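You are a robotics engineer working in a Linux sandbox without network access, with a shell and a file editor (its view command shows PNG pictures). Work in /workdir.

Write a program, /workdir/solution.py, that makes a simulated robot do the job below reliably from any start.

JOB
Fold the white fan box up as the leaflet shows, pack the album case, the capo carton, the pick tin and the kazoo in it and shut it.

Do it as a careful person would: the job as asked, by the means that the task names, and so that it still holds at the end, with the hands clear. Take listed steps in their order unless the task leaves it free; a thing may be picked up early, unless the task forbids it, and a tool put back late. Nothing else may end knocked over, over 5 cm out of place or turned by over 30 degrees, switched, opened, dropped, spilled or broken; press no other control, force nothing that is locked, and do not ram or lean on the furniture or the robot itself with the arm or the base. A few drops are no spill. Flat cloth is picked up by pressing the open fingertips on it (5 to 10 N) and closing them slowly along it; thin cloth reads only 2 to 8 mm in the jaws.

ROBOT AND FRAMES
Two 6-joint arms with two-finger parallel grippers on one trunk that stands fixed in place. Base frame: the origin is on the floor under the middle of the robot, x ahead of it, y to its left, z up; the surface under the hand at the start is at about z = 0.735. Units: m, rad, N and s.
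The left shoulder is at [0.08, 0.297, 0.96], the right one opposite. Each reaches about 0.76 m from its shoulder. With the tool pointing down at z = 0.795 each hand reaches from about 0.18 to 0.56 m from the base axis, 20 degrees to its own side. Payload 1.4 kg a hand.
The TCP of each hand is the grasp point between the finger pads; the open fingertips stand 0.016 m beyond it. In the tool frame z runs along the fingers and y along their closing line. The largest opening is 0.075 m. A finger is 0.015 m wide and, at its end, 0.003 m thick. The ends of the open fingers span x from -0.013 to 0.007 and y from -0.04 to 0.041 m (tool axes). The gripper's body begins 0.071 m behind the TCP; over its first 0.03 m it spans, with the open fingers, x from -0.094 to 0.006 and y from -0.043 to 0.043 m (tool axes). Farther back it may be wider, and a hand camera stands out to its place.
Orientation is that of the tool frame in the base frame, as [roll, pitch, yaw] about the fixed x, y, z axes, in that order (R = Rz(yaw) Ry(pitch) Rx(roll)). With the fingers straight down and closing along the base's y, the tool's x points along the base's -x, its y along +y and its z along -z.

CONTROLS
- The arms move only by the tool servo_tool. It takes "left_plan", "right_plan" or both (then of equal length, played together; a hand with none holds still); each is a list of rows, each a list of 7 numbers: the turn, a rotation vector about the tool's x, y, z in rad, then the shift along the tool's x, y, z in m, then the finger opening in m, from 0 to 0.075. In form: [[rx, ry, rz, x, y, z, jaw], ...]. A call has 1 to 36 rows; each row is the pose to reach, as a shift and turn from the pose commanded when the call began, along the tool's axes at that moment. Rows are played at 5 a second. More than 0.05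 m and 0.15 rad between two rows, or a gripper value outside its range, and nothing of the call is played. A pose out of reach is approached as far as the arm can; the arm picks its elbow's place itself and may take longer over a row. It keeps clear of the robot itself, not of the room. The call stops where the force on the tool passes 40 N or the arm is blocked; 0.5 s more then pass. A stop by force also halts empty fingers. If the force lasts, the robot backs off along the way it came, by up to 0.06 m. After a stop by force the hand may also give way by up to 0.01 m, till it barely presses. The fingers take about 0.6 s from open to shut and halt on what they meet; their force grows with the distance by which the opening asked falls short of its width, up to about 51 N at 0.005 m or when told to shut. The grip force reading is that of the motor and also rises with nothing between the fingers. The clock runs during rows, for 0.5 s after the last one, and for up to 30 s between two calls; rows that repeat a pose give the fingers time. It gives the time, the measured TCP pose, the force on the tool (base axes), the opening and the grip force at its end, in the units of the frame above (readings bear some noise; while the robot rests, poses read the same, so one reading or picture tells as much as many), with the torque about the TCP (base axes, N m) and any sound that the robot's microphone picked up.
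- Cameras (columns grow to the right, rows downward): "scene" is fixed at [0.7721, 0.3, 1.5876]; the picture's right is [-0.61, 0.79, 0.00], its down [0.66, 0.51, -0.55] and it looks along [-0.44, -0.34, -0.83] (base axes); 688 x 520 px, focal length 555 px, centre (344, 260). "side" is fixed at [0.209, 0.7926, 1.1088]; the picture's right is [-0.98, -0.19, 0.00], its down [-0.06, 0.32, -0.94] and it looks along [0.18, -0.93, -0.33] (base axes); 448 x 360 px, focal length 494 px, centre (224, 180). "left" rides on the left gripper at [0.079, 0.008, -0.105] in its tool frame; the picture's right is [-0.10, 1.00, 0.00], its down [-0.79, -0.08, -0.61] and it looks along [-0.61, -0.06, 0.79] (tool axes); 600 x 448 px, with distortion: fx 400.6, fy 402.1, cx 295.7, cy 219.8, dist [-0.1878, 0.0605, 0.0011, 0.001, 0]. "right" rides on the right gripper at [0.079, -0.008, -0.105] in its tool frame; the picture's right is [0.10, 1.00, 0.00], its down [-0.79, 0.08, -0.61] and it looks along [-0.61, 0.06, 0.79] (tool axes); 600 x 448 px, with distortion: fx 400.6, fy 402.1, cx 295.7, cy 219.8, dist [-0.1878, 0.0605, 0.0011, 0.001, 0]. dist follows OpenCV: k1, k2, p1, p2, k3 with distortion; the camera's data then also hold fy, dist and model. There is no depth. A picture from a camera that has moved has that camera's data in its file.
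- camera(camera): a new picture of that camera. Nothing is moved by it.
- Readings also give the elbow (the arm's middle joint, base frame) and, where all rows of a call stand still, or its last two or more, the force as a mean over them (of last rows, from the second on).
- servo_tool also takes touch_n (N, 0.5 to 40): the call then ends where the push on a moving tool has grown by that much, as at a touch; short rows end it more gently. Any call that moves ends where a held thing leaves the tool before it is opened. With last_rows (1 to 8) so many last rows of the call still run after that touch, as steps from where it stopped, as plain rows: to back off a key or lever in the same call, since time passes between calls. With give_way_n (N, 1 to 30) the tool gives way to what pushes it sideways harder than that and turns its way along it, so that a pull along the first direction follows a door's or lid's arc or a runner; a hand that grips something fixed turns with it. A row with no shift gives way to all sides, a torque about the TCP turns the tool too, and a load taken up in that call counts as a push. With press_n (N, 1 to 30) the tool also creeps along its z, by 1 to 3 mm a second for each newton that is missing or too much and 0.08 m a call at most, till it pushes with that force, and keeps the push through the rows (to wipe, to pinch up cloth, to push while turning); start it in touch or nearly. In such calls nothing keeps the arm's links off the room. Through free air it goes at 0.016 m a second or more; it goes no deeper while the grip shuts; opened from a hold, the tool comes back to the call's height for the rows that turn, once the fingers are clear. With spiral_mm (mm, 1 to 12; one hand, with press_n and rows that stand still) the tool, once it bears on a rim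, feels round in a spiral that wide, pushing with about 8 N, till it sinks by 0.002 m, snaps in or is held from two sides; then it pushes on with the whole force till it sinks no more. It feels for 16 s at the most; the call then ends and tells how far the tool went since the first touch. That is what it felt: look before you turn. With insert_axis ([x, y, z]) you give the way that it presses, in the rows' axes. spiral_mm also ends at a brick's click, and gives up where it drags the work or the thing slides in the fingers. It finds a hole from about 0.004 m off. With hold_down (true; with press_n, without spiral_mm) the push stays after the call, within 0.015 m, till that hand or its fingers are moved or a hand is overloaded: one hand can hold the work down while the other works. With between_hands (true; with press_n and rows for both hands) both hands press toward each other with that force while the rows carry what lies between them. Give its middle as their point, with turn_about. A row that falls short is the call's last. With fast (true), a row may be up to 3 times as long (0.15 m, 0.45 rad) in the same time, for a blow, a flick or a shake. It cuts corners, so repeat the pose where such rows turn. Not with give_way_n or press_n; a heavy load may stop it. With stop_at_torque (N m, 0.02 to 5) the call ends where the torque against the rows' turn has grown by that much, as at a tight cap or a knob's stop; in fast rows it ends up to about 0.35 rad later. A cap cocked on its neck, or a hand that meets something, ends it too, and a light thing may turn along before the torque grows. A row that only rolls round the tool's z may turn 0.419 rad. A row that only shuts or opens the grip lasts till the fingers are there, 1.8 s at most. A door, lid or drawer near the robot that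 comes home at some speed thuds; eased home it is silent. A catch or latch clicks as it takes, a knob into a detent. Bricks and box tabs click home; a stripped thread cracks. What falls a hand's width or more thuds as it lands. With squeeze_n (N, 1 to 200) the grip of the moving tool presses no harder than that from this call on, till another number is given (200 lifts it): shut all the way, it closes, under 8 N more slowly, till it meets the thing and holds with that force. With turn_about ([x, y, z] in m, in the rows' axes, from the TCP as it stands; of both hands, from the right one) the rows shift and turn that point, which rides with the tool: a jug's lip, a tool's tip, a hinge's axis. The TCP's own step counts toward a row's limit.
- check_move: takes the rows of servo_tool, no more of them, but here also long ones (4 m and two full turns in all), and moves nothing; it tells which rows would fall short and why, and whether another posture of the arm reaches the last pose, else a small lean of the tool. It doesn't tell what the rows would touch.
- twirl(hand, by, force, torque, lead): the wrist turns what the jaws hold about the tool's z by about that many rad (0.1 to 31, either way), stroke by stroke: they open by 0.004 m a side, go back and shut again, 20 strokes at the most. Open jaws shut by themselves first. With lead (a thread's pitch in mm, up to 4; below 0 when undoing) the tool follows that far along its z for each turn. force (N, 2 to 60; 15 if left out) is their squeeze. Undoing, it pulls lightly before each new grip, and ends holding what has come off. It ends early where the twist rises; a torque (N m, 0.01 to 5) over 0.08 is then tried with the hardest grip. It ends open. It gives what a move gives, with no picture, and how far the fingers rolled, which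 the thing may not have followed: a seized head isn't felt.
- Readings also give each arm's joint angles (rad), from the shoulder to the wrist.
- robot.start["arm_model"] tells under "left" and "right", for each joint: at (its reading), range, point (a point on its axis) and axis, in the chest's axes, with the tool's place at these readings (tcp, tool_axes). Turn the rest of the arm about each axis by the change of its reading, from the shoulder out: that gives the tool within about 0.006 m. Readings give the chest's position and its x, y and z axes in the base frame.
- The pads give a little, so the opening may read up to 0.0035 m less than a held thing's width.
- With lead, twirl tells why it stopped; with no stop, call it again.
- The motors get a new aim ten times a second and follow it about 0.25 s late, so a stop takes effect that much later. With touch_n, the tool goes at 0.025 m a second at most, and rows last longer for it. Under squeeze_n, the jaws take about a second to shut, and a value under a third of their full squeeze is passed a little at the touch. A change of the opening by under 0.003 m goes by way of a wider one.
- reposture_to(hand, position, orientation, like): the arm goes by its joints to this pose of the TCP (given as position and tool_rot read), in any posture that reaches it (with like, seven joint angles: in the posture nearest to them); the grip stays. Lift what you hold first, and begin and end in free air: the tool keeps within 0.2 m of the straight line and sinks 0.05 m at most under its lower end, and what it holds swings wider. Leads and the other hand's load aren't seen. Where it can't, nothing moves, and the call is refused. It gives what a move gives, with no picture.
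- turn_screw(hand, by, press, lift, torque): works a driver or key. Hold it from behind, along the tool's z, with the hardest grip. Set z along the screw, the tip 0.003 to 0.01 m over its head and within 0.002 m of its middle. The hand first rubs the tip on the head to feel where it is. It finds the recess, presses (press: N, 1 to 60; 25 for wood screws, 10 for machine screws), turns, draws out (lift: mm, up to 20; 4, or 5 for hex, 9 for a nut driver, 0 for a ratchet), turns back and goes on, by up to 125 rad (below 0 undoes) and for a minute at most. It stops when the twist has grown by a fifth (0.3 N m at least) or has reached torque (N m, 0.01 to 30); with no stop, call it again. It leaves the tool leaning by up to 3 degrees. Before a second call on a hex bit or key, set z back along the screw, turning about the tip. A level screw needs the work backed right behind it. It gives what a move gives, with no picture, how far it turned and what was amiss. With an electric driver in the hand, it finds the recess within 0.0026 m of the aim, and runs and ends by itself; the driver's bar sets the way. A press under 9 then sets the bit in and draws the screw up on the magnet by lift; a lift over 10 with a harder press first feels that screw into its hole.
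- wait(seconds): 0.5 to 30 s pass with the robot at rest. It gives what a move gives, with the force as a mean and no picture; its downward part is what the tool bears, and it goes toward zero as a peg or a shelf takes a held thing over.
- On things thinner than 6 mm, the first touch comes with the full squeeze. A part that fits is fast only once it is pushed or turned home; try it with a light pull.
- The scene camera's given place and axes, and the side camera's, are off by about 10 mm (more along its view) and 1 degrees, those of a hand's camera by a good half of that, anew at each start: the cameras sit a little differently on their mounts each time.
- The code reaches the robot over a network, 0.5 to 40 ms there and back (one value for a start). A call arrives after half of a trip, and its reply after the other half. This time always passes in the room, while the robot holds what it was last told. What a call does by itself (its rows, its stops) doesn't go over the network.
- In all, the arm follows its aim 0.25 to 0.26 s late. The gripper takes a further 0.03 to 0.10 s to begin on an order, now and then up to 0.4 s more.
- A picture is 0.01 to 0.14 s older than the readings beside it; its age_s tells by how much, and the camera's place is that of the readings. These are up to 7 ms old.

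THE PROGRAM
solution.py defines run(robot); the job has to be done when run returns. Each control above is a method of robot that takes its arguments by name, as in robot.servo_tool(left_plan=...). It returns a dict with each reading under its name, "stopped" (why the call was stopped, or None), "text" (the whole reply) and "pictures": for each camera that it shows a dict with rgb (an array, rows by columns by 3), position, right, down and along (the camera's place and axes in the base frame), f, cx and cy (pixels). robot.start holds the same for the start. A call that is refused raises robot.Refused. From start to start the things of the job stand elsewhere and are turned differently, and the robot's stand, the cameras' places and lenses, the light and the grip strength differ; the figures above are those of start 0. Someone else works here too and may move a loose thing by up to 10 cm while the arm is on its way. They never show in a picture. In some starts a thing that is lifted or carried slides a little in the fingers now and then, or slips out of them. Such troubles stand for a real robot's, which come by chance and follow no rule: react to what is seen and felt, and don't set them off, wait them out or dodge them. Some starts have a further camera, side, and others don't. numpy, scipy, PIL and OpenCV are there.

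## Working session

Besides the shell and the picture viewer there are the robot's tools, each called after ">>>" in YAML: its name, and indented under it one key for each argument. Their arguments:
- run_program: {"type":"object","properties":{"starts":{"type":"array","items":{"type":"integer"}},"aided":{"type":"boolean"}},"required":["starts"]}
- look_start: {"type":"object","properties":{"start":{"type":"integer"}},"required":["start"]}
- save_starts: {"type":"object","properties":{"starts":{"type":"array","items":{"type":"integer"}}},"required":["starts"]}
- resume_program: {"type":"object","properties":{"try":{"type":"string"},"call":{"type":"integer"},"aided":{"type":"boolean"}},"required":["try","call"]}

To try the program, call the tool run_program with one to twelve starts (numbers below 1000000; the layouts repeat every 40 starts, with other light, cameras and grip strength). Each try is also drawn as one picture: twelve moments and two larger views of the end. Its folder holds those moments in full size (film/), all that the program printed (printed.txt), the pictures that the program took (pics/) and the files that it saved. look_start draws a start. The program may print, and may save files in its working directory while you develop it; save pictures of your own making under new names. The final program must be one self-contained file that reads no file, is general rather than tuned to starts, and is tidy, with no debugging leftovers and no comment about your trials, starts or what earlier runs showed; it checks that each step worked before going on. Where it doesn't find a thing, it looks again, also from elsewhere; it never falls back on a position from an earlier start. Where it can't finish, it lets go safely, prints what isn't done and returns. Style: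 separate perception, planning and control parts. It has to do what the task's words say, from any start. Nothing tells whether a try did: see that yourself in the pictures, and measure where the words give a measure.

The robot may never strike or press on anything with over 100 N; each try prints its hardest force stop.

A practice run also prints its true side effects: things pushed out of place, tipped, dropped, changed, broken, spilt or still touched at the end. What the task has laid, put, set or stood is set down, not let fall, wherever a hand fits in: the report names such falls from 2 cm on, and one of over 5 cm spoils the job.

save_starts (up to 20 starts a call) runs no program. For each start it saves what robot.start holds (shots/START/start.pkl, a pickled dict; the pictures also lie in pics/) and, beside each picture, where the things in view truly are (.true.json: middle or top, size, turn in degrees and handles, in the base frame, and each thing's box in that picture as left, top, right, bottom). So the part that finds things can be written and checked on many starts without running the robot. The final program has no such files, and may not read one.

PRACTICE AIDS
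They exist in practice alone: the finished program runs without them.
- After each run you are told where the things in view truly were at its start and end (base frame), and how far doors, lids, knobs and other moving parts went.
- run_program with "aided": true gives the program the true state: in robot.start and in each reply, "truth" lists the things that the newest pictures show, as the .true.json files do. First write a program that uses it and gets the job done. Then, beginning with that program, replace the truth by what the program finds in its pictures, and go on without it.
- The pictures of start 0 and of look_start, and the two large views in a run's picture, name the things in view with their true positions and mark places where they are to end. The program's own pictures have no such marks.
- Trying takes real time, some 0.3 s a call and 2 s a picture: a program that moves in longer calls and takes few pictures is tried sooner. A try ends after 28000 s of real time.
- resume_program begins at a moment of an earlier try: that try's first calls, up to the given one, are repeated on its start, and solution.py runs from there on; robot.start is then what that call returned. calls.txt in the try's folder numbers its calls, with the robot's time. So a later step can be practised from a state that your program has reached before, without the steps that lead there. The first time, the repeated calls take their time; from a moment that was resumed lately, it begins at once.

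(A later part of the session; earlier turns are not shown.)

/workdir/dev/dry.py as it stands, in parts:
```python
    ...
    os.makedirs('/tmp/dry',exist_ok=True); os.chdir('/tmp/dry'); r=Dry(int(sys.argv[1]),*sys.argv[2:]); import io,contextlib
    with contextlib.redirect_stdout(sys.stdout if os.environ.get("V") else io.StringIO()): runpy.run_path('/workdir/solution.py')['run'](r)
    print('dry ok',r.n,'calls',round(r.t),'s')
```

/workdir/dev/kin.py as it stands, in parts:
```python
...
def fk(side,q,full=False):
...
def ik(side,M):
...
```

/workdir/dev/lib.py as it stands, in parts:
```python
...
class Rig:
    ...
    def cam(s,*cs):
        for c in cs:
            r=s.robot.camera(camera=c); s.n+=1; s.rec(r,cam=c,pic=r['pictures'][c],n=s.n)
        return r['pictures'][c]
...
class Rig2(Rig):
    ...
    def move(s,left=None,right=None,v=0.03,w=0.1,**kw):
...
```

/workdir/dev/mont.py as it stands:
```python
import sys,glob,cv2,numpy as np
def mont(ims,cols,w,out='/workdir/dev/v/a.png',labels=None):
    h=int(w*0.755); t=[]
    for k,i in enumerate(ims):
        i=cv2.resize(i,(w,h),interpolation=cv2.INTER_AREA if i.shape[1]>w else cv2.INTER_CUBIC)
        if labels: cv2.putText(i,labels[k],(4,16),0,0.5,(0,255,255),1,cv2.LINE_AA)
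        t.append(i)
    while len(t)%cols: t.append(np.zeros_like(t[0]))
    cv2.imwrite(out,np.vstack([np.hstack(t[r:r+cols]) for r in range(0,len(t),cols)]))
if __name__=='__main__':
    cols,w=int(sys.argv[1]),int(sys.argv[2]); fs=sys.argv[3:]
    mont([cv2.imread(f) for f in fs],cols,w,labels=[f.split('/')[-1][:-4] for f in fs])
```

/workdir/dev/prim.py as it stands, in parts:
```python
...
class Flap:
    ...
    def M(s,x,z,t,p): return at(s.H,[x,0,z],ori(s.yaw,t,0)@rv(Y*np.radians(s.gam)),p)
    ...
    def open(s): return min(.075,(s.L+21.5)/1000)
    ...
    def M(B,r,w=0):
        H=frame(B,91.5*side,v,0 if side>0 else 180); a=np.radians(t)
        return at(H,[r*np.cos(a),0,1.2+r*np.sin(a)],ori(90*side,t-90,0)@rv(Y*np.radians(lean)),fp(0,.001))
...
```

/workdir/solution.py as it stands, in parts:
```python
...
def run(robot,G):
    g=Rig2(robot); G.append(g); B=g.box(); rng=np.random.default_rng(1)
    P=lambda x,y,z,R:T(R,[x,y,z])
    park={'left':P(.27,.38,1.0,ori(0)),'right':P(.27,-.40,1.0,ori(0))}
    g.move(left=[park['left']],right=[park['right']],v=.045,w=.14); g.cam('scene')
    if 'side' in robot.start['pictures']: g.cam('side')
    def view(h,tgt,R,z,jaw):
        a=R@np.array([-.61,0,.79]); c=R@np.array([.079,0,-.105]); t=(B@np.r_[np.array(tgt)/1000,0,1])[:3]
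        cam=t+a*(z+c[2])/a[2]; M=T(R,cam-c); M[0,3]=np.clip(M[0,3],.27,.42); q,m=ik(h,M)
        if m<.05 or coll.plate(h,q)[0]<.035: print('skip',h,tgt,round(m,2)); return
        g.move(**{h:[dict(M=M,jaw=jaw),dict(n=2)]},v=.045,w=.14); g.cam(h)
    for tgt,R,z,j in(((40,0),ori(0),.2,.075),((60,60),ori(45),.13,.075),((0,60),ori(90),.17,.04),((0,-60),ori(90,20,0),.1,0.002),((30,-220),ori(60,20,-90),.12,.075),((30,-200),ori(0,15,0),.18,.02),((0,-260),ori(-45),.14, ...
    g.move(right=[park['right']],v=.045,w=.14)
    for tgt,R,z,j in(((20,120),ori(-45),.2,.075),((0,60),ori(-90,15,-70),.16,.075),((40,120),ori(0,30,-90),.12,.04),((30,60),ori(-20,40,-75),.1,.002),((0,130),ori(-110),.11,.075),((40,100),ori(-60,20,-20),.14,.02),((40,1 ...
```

```bash
cd /workdir; python3 - <<'E'
s=open('solution.py').read()
s=s.replace("    g.move(left=[park['left']],right=[park['right']],v=.045,w=.14); g.cam('scene')","""    def J(h,M,**k):
        a,b=ik(h,g.des[h])[0],ik(h,M)[0]; n=int(np.abs(a-b).max()/.11)+1
        return [dict(M=fk(h,a+(b-a)*(i+1)/n),n=1,**k) for i in range(n)]
    g.move(left=J('left',park['left']),right=J('right',park['right'])); g.cam('scene')""")
s=s.replace("g.move(**{h:[dict(M=M,jaw=jaw),dict(n=2)]},v=.045,w=.14)","g.move(**{h:J(h,M,jaw=jaw)+[dict(n=2)]})").replace("g.move(right=[park['right']],v=.045,w=.14)","g.move(right=J('right',park['right']))")
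s=s.replace("M[0,3]=np.clip(M[0,3],.27,.42)","M[0,3]=np.clip(M[0,3],.30,.42); M[1,3]=max(M[1,3],0) if h=='left' else M[1,3]")
open('solution.py','w').write(s)
E
for s in 2 8 12 19; do V=1 python3 dev/dry.py $s 2>&1 | grep -v '^  \*' | tail -5; done
```

```text
skip left (30, 60) 0.64
dry ok 38 calls 49 s
skip left (20, 120) -0.0
skip left (30, 60) 0.8
dry ok 36 calls 51 s
skip left (20, 120) 0.05
skip left (30, 60) 0.8
dry ok 36 calls 49 s
skip left (20, 120) -0.28
dry ok 38 calls 51 s
```

>>> run_program:
  starts: [2,8,12,19]
  aided: true

```text
start 2: the program ran to its end; ended at 52 s after 38 calls; force stops 0; side effects: none; picture: runs/059_start2/film.png
truly, at the start (base frame, m): white fan box middle [0.492, -0.147, 0.736], turned -147.0 degrees; album case middle [0.506, 0.22, 0.754], turned -91.0 degrees; white fan box inside top [0.493, -0.148, 0.738], turned -147.0 degrees; capo carton middle [0.582, 0.22, 0.755], turned -88.0 degrees; pick tin middle [0.428, 0.22, 0.753], turned -95.0 degrees; kazoo middle [0.652, 0.22, 0.756], turned -94.0 degrees; white fan box right front ear middle [0.334, -0.122, 0.736], turned to -0.0 degrees (shut 90.0, open 0.0); white fan box inner wall middle [0.4, -0.007, 0.736], turned to -0.0 degrees (shut 90.0, open 0.0); white fan box wall top middle [0.416, -0.031, 0.736], turned to -0.0 degrees (shut 90.0, open 0.0); white fan box front wall middle [0.433, -0.056, 0.736], turned to -0.0 degrees (shut 90.0, open 0.0); white fan box right side middle [0.393, -0.212, 0.736], turned to 0.0 degrees (shut 90.0, open 0.0); goods board middle [0.54, 0.22, 0.739], turned -90.0 degrees; white fan box left front ear middle [0.532, 0.008, 0.736], turned to -0.0 degrees (shut 90.0, open 0.0); white fan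 box right back ear middle [0.453, -0.301, 0.736], turned to 0.0 degrees (shut 90.0, open 0.0); white fan box left side middle [0.591, -0.082, 0.736], turned to 0.0 degrees (shut 90.0, open 0.0); white fan box back wall middle [0.552, -0.237, 0.736], turned to -0.0 degrees (shut 90.0, open 0.0)
truly, at the end (base frame, m): white fan box middle [0.492, -0.147, 0.736], turned -147.0 degrees; album case middle [0.506, 0.22, 0.754], turned -91.0 degrees; white fan box inside top [0.493, -0.148, 0.738], turned -147.0 degrees; capo carton middle [0.582, 0.22, 0.755], turned -88.0 degrees; pick tin middle [0.428, 0.22, 0.753], turned -95.0 degrees; kazoo middle [0.652, 0.22, 0.756], turned -94.0 degrees; white fan box inner wall middle [0.4, -0.007, 0.736], turned to -0.0 degrees (shut 90.0, open 0.0); white fan box wall top middle [0.416, -0.031, 0.736], turned to -0.0 degrees (shut 90.0, open 0.0); white fan box front wall middle [0.433, -0.056, 0.736], turned to -0.0 degrees (shut 90.0, open 0.0); white fan box right front ear middle [0.334, -0.122, 0.736], turned to -0.0 degrees (shut 90.0, open 0.0); white fan box left front ear middle [0.532, 0.008, 0.736], turned to -0.0 degrees (shut 90.0, open 0.0); white fan box right back ear middle [0.453, -0.301, 0.736], turned to 0.0 degrees (shut 90.0, open 0.0); goods board middle [0.54, 0.22, 0.739], turned -90.0 degrees; white fan box right side middle [0.393, -0.212, 0.736], turned to 0.0 degrees (shut 90.0, open 0.0); white fan box right lid wing middle [0.52, -0.385, 0.736], turned to 0.0 degrees (shut 90.0, open 0.0); white fan box left side middle [0.591, -0.082, 0.736], turned to 0.0 degrees (shut 90.0, open 0.0)
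truly, parts that move: white fan box right front ear turns from 90 (shut) to 0 (open) degrees: -0 at the start, -0 to -0 on the way, -0 at the end; white fan box inner wall turns from 90 (shut) to 0 (open) degrees: -0 at the start, -0 to -0 on the way, -0 at the end; white fan box wall top turns from 90 (shut) to 0 (open) degrees: -0 at the start, -0 to -0 on the way, -0 at the end; white fan box front wall turns from 90 (shut) to 0 (open) degrees: -0 at the start, -0 to -0 on the way, -0 at the end; white fan box right side turns from 90 (shut) to 0 (open) degrees: 0 at the start, 0 to 0 on the way, 0 at the end; white fan box left front ear turns from 90 (shut) to 0 (open) degrees: -0 at the start, -0 to -0 on the way, -0 at the end; white fan box right back ear turns from 90 (shut) to 0 (open) degrees: 0 at the start, 0 to 0 on the way, 0 at the end; white fan box left side turns from 90 (shut) to 0 (open) degrees: 0 at the start, 0 to 0 on the way, 0 at the end
skip left (30, 60) 0.64

start 8: the program ran to its end; ended at 54 s after 36 calls; force stops 0; side effects: none; picture: runs/059_start8/film.png
truly, at the start (base frame, m): white fan box middle [0.394, -0.214, 0.736], turned 145.0 degrees; album case middle [0.359, 0.086, 0.754], turned -85.0 degrees; white fan box inside top [0.393, -0.215, 0.738], turned 145.0 degrees; capo carton middle [0.435, 0.095, 0.755], turned -82.0 degrees; pick tin middle [0.282, 0.078, 0.753], turned -88.0 degrees; kazoo middle [0.504, 0.103, 0.756], turned -88.0 degrees; white fan box right side middle [0.297, -0.146, 0.736], turned to 0.0 degrees (shut 90.0, open 0.0); white fan box back wall middle [0.333, -0.303, 0.736], turned to -0.0 degrees (shut 90.0, open 0.0); white fan box right back ear middle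 [0.236, -0.235, 0.736], turned to 0.0 degrees (shut 90.0, open 0.0); white fan box front wall middle [0.456, -0.125, 0.736], turned to -0.0 degrees (shut 90.0, open 0.0); white fan box right front ear middle [0.359, -0.058, 0.736], turned to -0.0 degrees (shut 90.0, open 0.0); white fan box wall top middle [0.473, -0.1, 0.736], turned to -0.0 degrees (shut 90.0, open 0.0); white fan box left side middle [0.491, -0.281, 0.736], turned to -0.0 degrees (shut 90.0, open 0.0); white fan box left back ear middle [0.43, -0.369, 0.736], turned to 0.0 degrees (shut 90.0, open 0.0); white fan box lid middle [0.274, -0.387, 0.736], turned to 0.0 degrees (shut 90.0, open 0.0); white fan box inner wall middle [0.49, -0.076, 0.736], turned to -0.0 degrees (shut 90.0, open 0.0)
truly, at the end (base frame, m): white fan box middle [0.394, -0.214, 0.736], turned 145.0 degrees; album case middle [0.359, 0.086, 0.754], turned -85.0 degrees; white fan box inside top [0.393, -0.215, 0.738], turned 145.0 degrees; capo carton middle [0.435, 0.095, 0.755], turned -82.0 degrees; pick tin middle [0.282, 0.078, 0.753], turned -88.0 degrees; kazoo middle [0.504, 0.103, 0.756], turned -88.0 degrees; white fan box right front ear middle [0.359, -0.058, 0.736], turned to -0.0 degrees (shut 90.0, open 0.0); goods board middle [0.393, 0.09, 0.739], turned -84.0 degrees; white fan box right side middle [0.297, -0.146, 0.736], turned to 0.0 degrees (shut 90.0, open 0.0); white fan box wall top middle [0.473, -0.1, 0.736], turned to -0.0 degrees (shut 90.0, open 0.0); white fan box inner wall middle [0.49, -0.076, 0.736], turned to -0.0 degrees (shut 90.0, open 0.0); white fan box front wall middle [0.456, -0.125, 0.736], turned to -0.0 degrees (shut 90.0, open 0.0); white fan box lid middle [0.274, -0.387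, 0.736], turned to 0.0 degrees (shut 90.0, open 0.0); white fan box lid flap middle [0.218, -0.468, 0.736], turned to 0.0 degrees (shut 90.0, open 0.0); white fan box left lid wing middle [0.36, -0.451, 0.736], turned to 0.0 degrees (shut 90.0, open 0.0); white fan box right lid wing middle [0.184, -0.329, 0.736], turned to 0.0 degrees (shut 90.0, open 0.0)
truly, parts that move: white fan box right side turns from 90 (shut) to 0 (open) degrees: 0 at the start, 0 to 0 on the way, 0 at the end; white fan box back wall turns from 90 (shut) to 0 (open) degrees: -0 at the start, -0 to -0 on the way, -0 at the end; white fan box right back ear turns from 90 (shut) to 0 (open) degrees: 0 at the start, 0 to 0 on the way, 0 at the end; white fan box front wall turns from 90 (shut) to 0 (open) degrees: -0 at the start, -0 to -0 on the way, -0 at the end; white fan box right front ear turns from 90 (shut) to 0 (open) degrees: -0 at the start, -0 to -0 on the way, -0 at the end; white fan box wall top turns from 90 (shut) to 0 (open) degrees: -0 at the start, -0 to -0 on the way, -0 at the end; white fan box left side turns from 90 (shut) to 0 (open) degrees: -0 at the start, -0 to -0 on the way, -0 at the end; white fan box left back ear turns from 90 (shut) to 0 (open) degrees: 0 at the start, 0 to 0 on the way, 0 at the end
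skip left (20, 120) -0.0
skip left (30, 60) 0.8

start 12: the program ran to its end; ended at 52 s after 36 calls; force stops 0; side effects: none; picture: runs/059_start12/film.png
truly, at the start (base frame, m): white fan box middle [0.397, -0.303, 0.736], turned 154.0 degrees; album case middle [0.405, 0.09, 0.754], turned -93.0 degrees; white fan box inside top [0.397, -0.305, 0.738], turned 154.0 degrees; capo carton middle [0.481, 0.087, 0.755], turned -90.0 degrees; pick tin middle [0.327, 0.093, 0.753], turned -97.0 degrees; kazoo middle [0.551, 0.085, 0.756], turned -96.0 degrees; white fan box right side middle [0.291, -0.251, 0.736], turned to 0.0 degrees (shut 90.0, open 0.0); white fan box right front ear middle [0.339, -0.155, 0.736], turned to -0.0 degrees (shut 90.0, open 0.0); white fan box front wall middle [0.445, -0.206, 0.736], turned to -0.0 degrees (shut 90.0, open 0.0); white fan box right back ear middle [0.244, -0.348, 0.736], turned to 0.0 degrees (shut 90.0, open 0.0); white fan box wall top middle [0.458, -0.179, 0.736], turned to -0.0 degrees (shut 90.0, open 0.0); white fan box inner wall middle [0.471, -0.153, 0.736], turned to -0.0 degrees (shut 90.0, open 0.0); white fan box back wall middle [0.35, -0.401, 0.736], turned to -0.0 degrees (shut 90.0, open 0.0); white fan box left side middle [0.504, -0.355, 0.736], turned to -0.0 degrees (shut 90.0, open 0.0); white fan box left front ear middle [0.551, -0.259, 0.736], turned to -0.0 degrees (shut 90.0, open 0.0); white fan box right lid wing middle [0.207, -0.449, 0.736], turned to 0.0 degrees (shut 90.0, open 0.0)
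truly, at the end (base frame, m): white fan box middle [0.397, -0.303, 0.736], turned 154.0 degrees; album case middle [0.405, 0.09, 0.754], turned -93.0 degrees; white fan box inside top [0.397, -0.305, 0.738], turned 154.0 degrees; capo carton middle [0.481, 0.087, 0.755], turned -90.0 degrees; pick tin middle [0.327, 0.093, 0.753], turned -97.0 degrees; kazoo middle [0.551, 0.085, 0.756], turned -96.0 degrees; white fan box right front ear middle [0.339, -0.155, 0.736], turned to -0.0 degrees (shut 90.0, open 0.0); goods board middle [0.439, 0.089, 0.739], turned -92.0 degrees; white fan box right back ear middle [0.244, -0.348, 0.736], turned to 0.0 degrees (shut 90.0, open 0.0); white fan box right lid wing middle [0.207, -0.449, 0.736], turned to 0.0 degrees (shut 90.0, open 0.0); white fan box back wall middle [0.35, -0.401, 0.736], turned to -0.0 degrees (shut 90.0, open 0.0); white fan box lid middle [0.305, -0.493, 0.736], turned to -0.0 degrees (shut 90.0, open 0.0); white fan box inner wall middle [0.471, -0.153, 0.736], turned to -0.0 degrees (shut 90.0, open 0.0); white fan box wall top middle [0.458, -0.179, 0.736], turned to -0.0 degrees (shut 90.0, open 0.0); white fan box front wall middle [0.445, -0.206, 0.736], turned to -0.0 degrees (shut 90.0, open 0.0); white fan box right side middle [0.291, -0.251, 0.736], turned to 0.0 degrees (shut 90.0, open 0.0)
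truly, parts that move: white fan box right side turns from 90 (shut) to 0 (open) degrees: 0 at the start, 0 to 0 on the way, 0 at the end; white fan box right front ear turns from 90 (shut) to 0 (open) degrees: -0 at the start, -0 to -0 on the way, -0 at the end; white fan box front wall turns from 90 (shut) to 0 (open) degrees: -0 at the start, -0 to -0 on the way, -0 at the end; white fan box right back ear turns from 90 (shut) to 0 (open) degrees: 0 at the start, 0 to 0 on the way, 0 at the end; white fan box wall top turns from 90 (shut) to 0 (open) degrees: -0 at the start, -0 to -0 on the way, -0 at the end; white fan box inner wall turns from 90 (shut) to 0 (open) degrees: -0 at the start, -0 to -0 on the way, -0 at the end; white fan box back wall turns from 90 (shut) to 0 (open) degrees: -0 at the start, -0 to -0 on the way, -0 at the end; white fan box left side turns from 90 (shut) to 0 (open) degrees: -0 at the start, -0 to -0 on the way, -0 at the end
skip left (20, 120) 0.05
skip left (30, 60) 0.8

start 19: the program ran to its end; ended at 54 s after 38 calls; force stops 0; side effects: none; picture: runs/059_start19/film.png
truly, at the start (base frame, m): white fan box middle [0.471, -0.325, 0.736], turned 173.0 degrees; album case middle [0.509, 0.096, 0.754], turned -98.0 degrees; white fan box inside top [0.471, -0.327, 0.738], turned 173.0 degrees; capo carton middle [0.585, 0.087, 0.755], turned -95.0 degrees; pick tin middle [0.432, 0.106, 0.753], turned -102.0 degrees; kazoo middle [0.654, 0.078, 0.756], turned -101.0 degrees; white fan box right front ear middle [0.366, -0.205, 0.736], turned to -0.0 degrees (shut 90.0, open 0.0); white fan box right side middle [0.354, -0.311, 0.736], turned to -0.0 degrees (shut 90.0, open 0.0); white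 fan box wall top middle [0.487, -0.188, 0.736], turned to -0.0 degrees (shut 90.0, open 0.0); white fan box front wall middle [0.483, -0.217, 0.736], turned to -0.0 degrees (shut 90.0, open 0.0); white fan box inner wall middle [0.49, -0.158, 0.736], turned to 0.0 degrees (shut 90.0, open 0.0); white fan box right back ear middle [0.342, -0.418, 0.736], turned to 0.0 degrees (shut 90.0, open 0.0); goods board middle [0.543, 0.092, 0.739], turned -97.0 degrees; white fan box back wall middle [0.459, -0.432, 0.736], turned to -0.0 degrees (shut 90.0, open 0.0); white fan box left front ear middle [0.601, -0.231, 0.736], turned to -0.0 degrees (shut 90.0, open 0.0); white fan box left side middle [0.588, -0.338, 0.736], turned to -0.0 degrees (shut 90.0, open 0.0)
truly, at the end (base frame, m): white fan box middle [0.471, -0.325, 0.736], turned 173.0 degrees; album case middle [0.509, 0.096, 0.754], turned -98.0 degrees; white fan box inside top [0.471, -0.327, 0.738], turned 173.0 degrees; capo carton middle [0.585, 0.087, 0.755], turned -95.0 degrees; pick tin middle [0.432, 0.106, 0.753], turned -102.0 degrees; kazoo middle [0.654, 0.078, 0.756], turned -101.0 degrees; white fan box right back ear middle [0.342, -0.418, 0.736], turned to 0.0 degrees (shut 90.0, open 0.0); goods board middle [0.543, 0.092, 0.739], turned -97.0 degrees; white fan box inner wall middle [0.49, -0.158, 0.736], turned to 0.0 degrees (shut 90.0, open 0.0); white fan box right side middle [0.354, -0.311, 0.736], turned to -0.0 degrees (shut 90.0, open 0.0); white fan box right front ear middle [0.366, -0.205, 0.736], turned to -0.0 degrees (shut 90.0, open 0.0); white fan box right lid wing middle [0.34, -0.526, 0.736], turned to 0.0 degrees (shut 90.0, open 0.0); white fan box wall top middle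 [0.487, -0.188, 0.736], turned to -0.0 degrees (shut 90.0, open 0.0); white fan box front wall middle [0.483, -0.217, 0.736], turned to -0.0 degrees (shut 90.0, open 0.0); white fan box back wall middle [0.459, -0.432, 0.736], turned to -0.0 degrees (shut 90.0, open 0.0); white fan box lid middle [0.447, -0.535, 0.736], turned to 0.0 degrees (shut 90.0, open 0.0)
truly, parts that move: white fan box right front ear turns from 90 (shut) to 0 (open) degrees: -0 at the start, -0 to -0 on the way, -0 at the end; white fan box right side turns from 90 (shut) to 0 (open) degrees: -0 at the start, -0 to -0 on the way, -0 at the end; white fan box wall top turns from 90 (shut) to 0 (open) degrees: -0 at the start, -0 to -0 on the way, -0 at the end; white fan box front wall turns from 90 (shut) to 0 (open) degrees: -0 at the start, -0 to -0 on the way, -0 at the end; white fan box inner wall turns from 90 (shut) to 0 (open) degrees: 0 at the start, 0 to 0 on the way, 0 at the end; white fan box right back ear turns from 90 (shut) to 0 (open) degrees: 0 at the start, 0 to 0 on the way, 0 at the end; white fan box back wall turns from 90 (shut) to 0 (open) degrees: -0 at the start, -0 to -0 on the way, -0 at the end; white fan box left front ear turns from 90 (shut) to 0 (open) degrees: -0 at the start, -0 to -0 on the way, -0 at the end
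skip left (20, 120) -0.28
```

```bash
cd /workdir; ls -lt --time-style=full-iso runs | head -6; ls runs/059*/pics | head -50 | tr '\n' ' '
```

```text
total 244
drwxr-xr-x 4 agent agent 4096 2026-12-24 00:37:52.720695458 +0000 059_start8
drwxr-xr-x 4 agent agent 4096 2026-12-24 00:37:50.432695362 +0000 059_start2
drwxr-xr-x 4 agent agent 4096 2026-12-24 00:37:50.184695351 +0000 059_start19
drwxr-xr-x 4 agent agent 4096 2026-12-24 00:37:48.892695297 +0000 059_start12
drwxr-xr-x 4 agent agent 4096 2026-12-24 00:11:57.096629845 +0000 058_start0
runs/059_start12/pics: 000_left.json 000_left.png 000_right.json 000_right.png 000_scene.json 000_scene.png 000_side.json 000_side.png 004_scene.json 004_scene.png 005_side.json 005_side.png 007_right.json 007_right.png 009_right.json 009_right.png 012_right.json 012_right.png 014_right.json 014_right.png 016_right.json 016_right.png 019_right.json 019_right.png 021_right.json 021_right.png 024_right.json 024_right.png 026_right.json 026_right.png 029_right.json 029_right.png 033_left.json 033_left.png 035_left.json 035_left.png 038_left.json 038_left.png 040_left.json 040_left.png 043_left.json 043_left.png  runs/059_start19/pics: 000_left.json 000_left.png 000_right.json 000_right.png 000_scene.json 
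```

```bash
cd /workdir; python3 dev/mont.py 4 450 runs/059_start8/pics/0{07,12,14,16,21,29,33,38}_*.png runs/059_start19/pics/0{09,19,26,35}_*.png
```

```text
[ WARN:0@0.037] global loadsave.cpp:275 findDecoder imread_('runs/059_start8/pics/016_*.png'): can't open/read file: check file path/integrity
[ WARN:0@0.037] global loadsave.cpp:275 findDecoder imread_('runs/059_start8/pics/021_*.png'): can't open/read file: check file path/integrity
Traceback (most recent call last):
  File "/workdir/dev/mont.py", line 12, in <module>
    mont([cv2.imread(f) for f in fs],cols,w,labels=[f.split('/')[-1][:-4] for f in fs])
    ~~~~^^^^^^^^^^^^^^^^^^^^^^^^^^^^^^^^^^^^^^^^^^^^^^^^^^^^^^^^^^^^^^^^^^^^^^^^^^^^^^^
  File "/workdir/dev/mont.py", line 5, in mont
    i=cv2.resize(i,(w,h),interpolation=cv2.INTER_AREA if i.shape[1]>w else cv2.INTER_CUBIC)
                                                         ^^^^^^^
AttributeError: 'NoneType' object has no attribute 'shape'
```

View /workdir/dev/v/a.png

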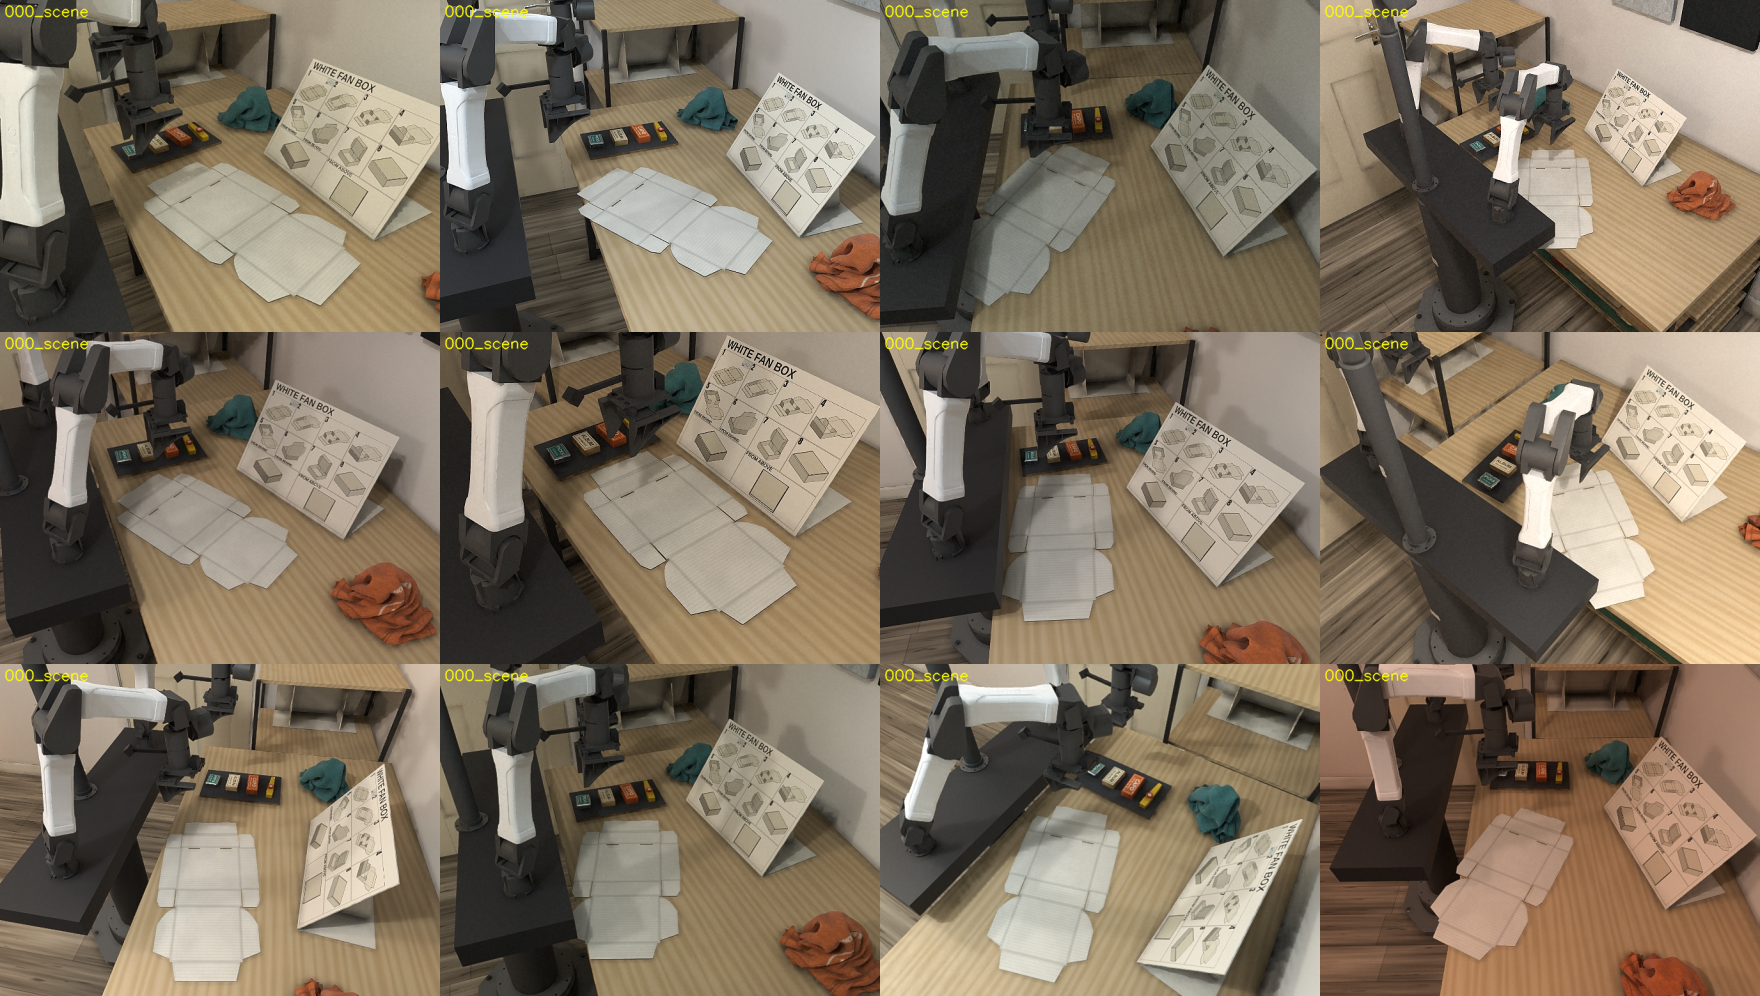

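```bash
cd /workdir; python3 dev/mont.py 4 450 $(ls runs/059_start8/pics/*_{right,left}.png | sed -n '2p;4p;5p;6p;9p;11p;13p;15p') $(ls runs/059_start19/pics/*_{right,left}.png | sed -n '4p;7p;10p;14p')
```

```text
(no output)
```

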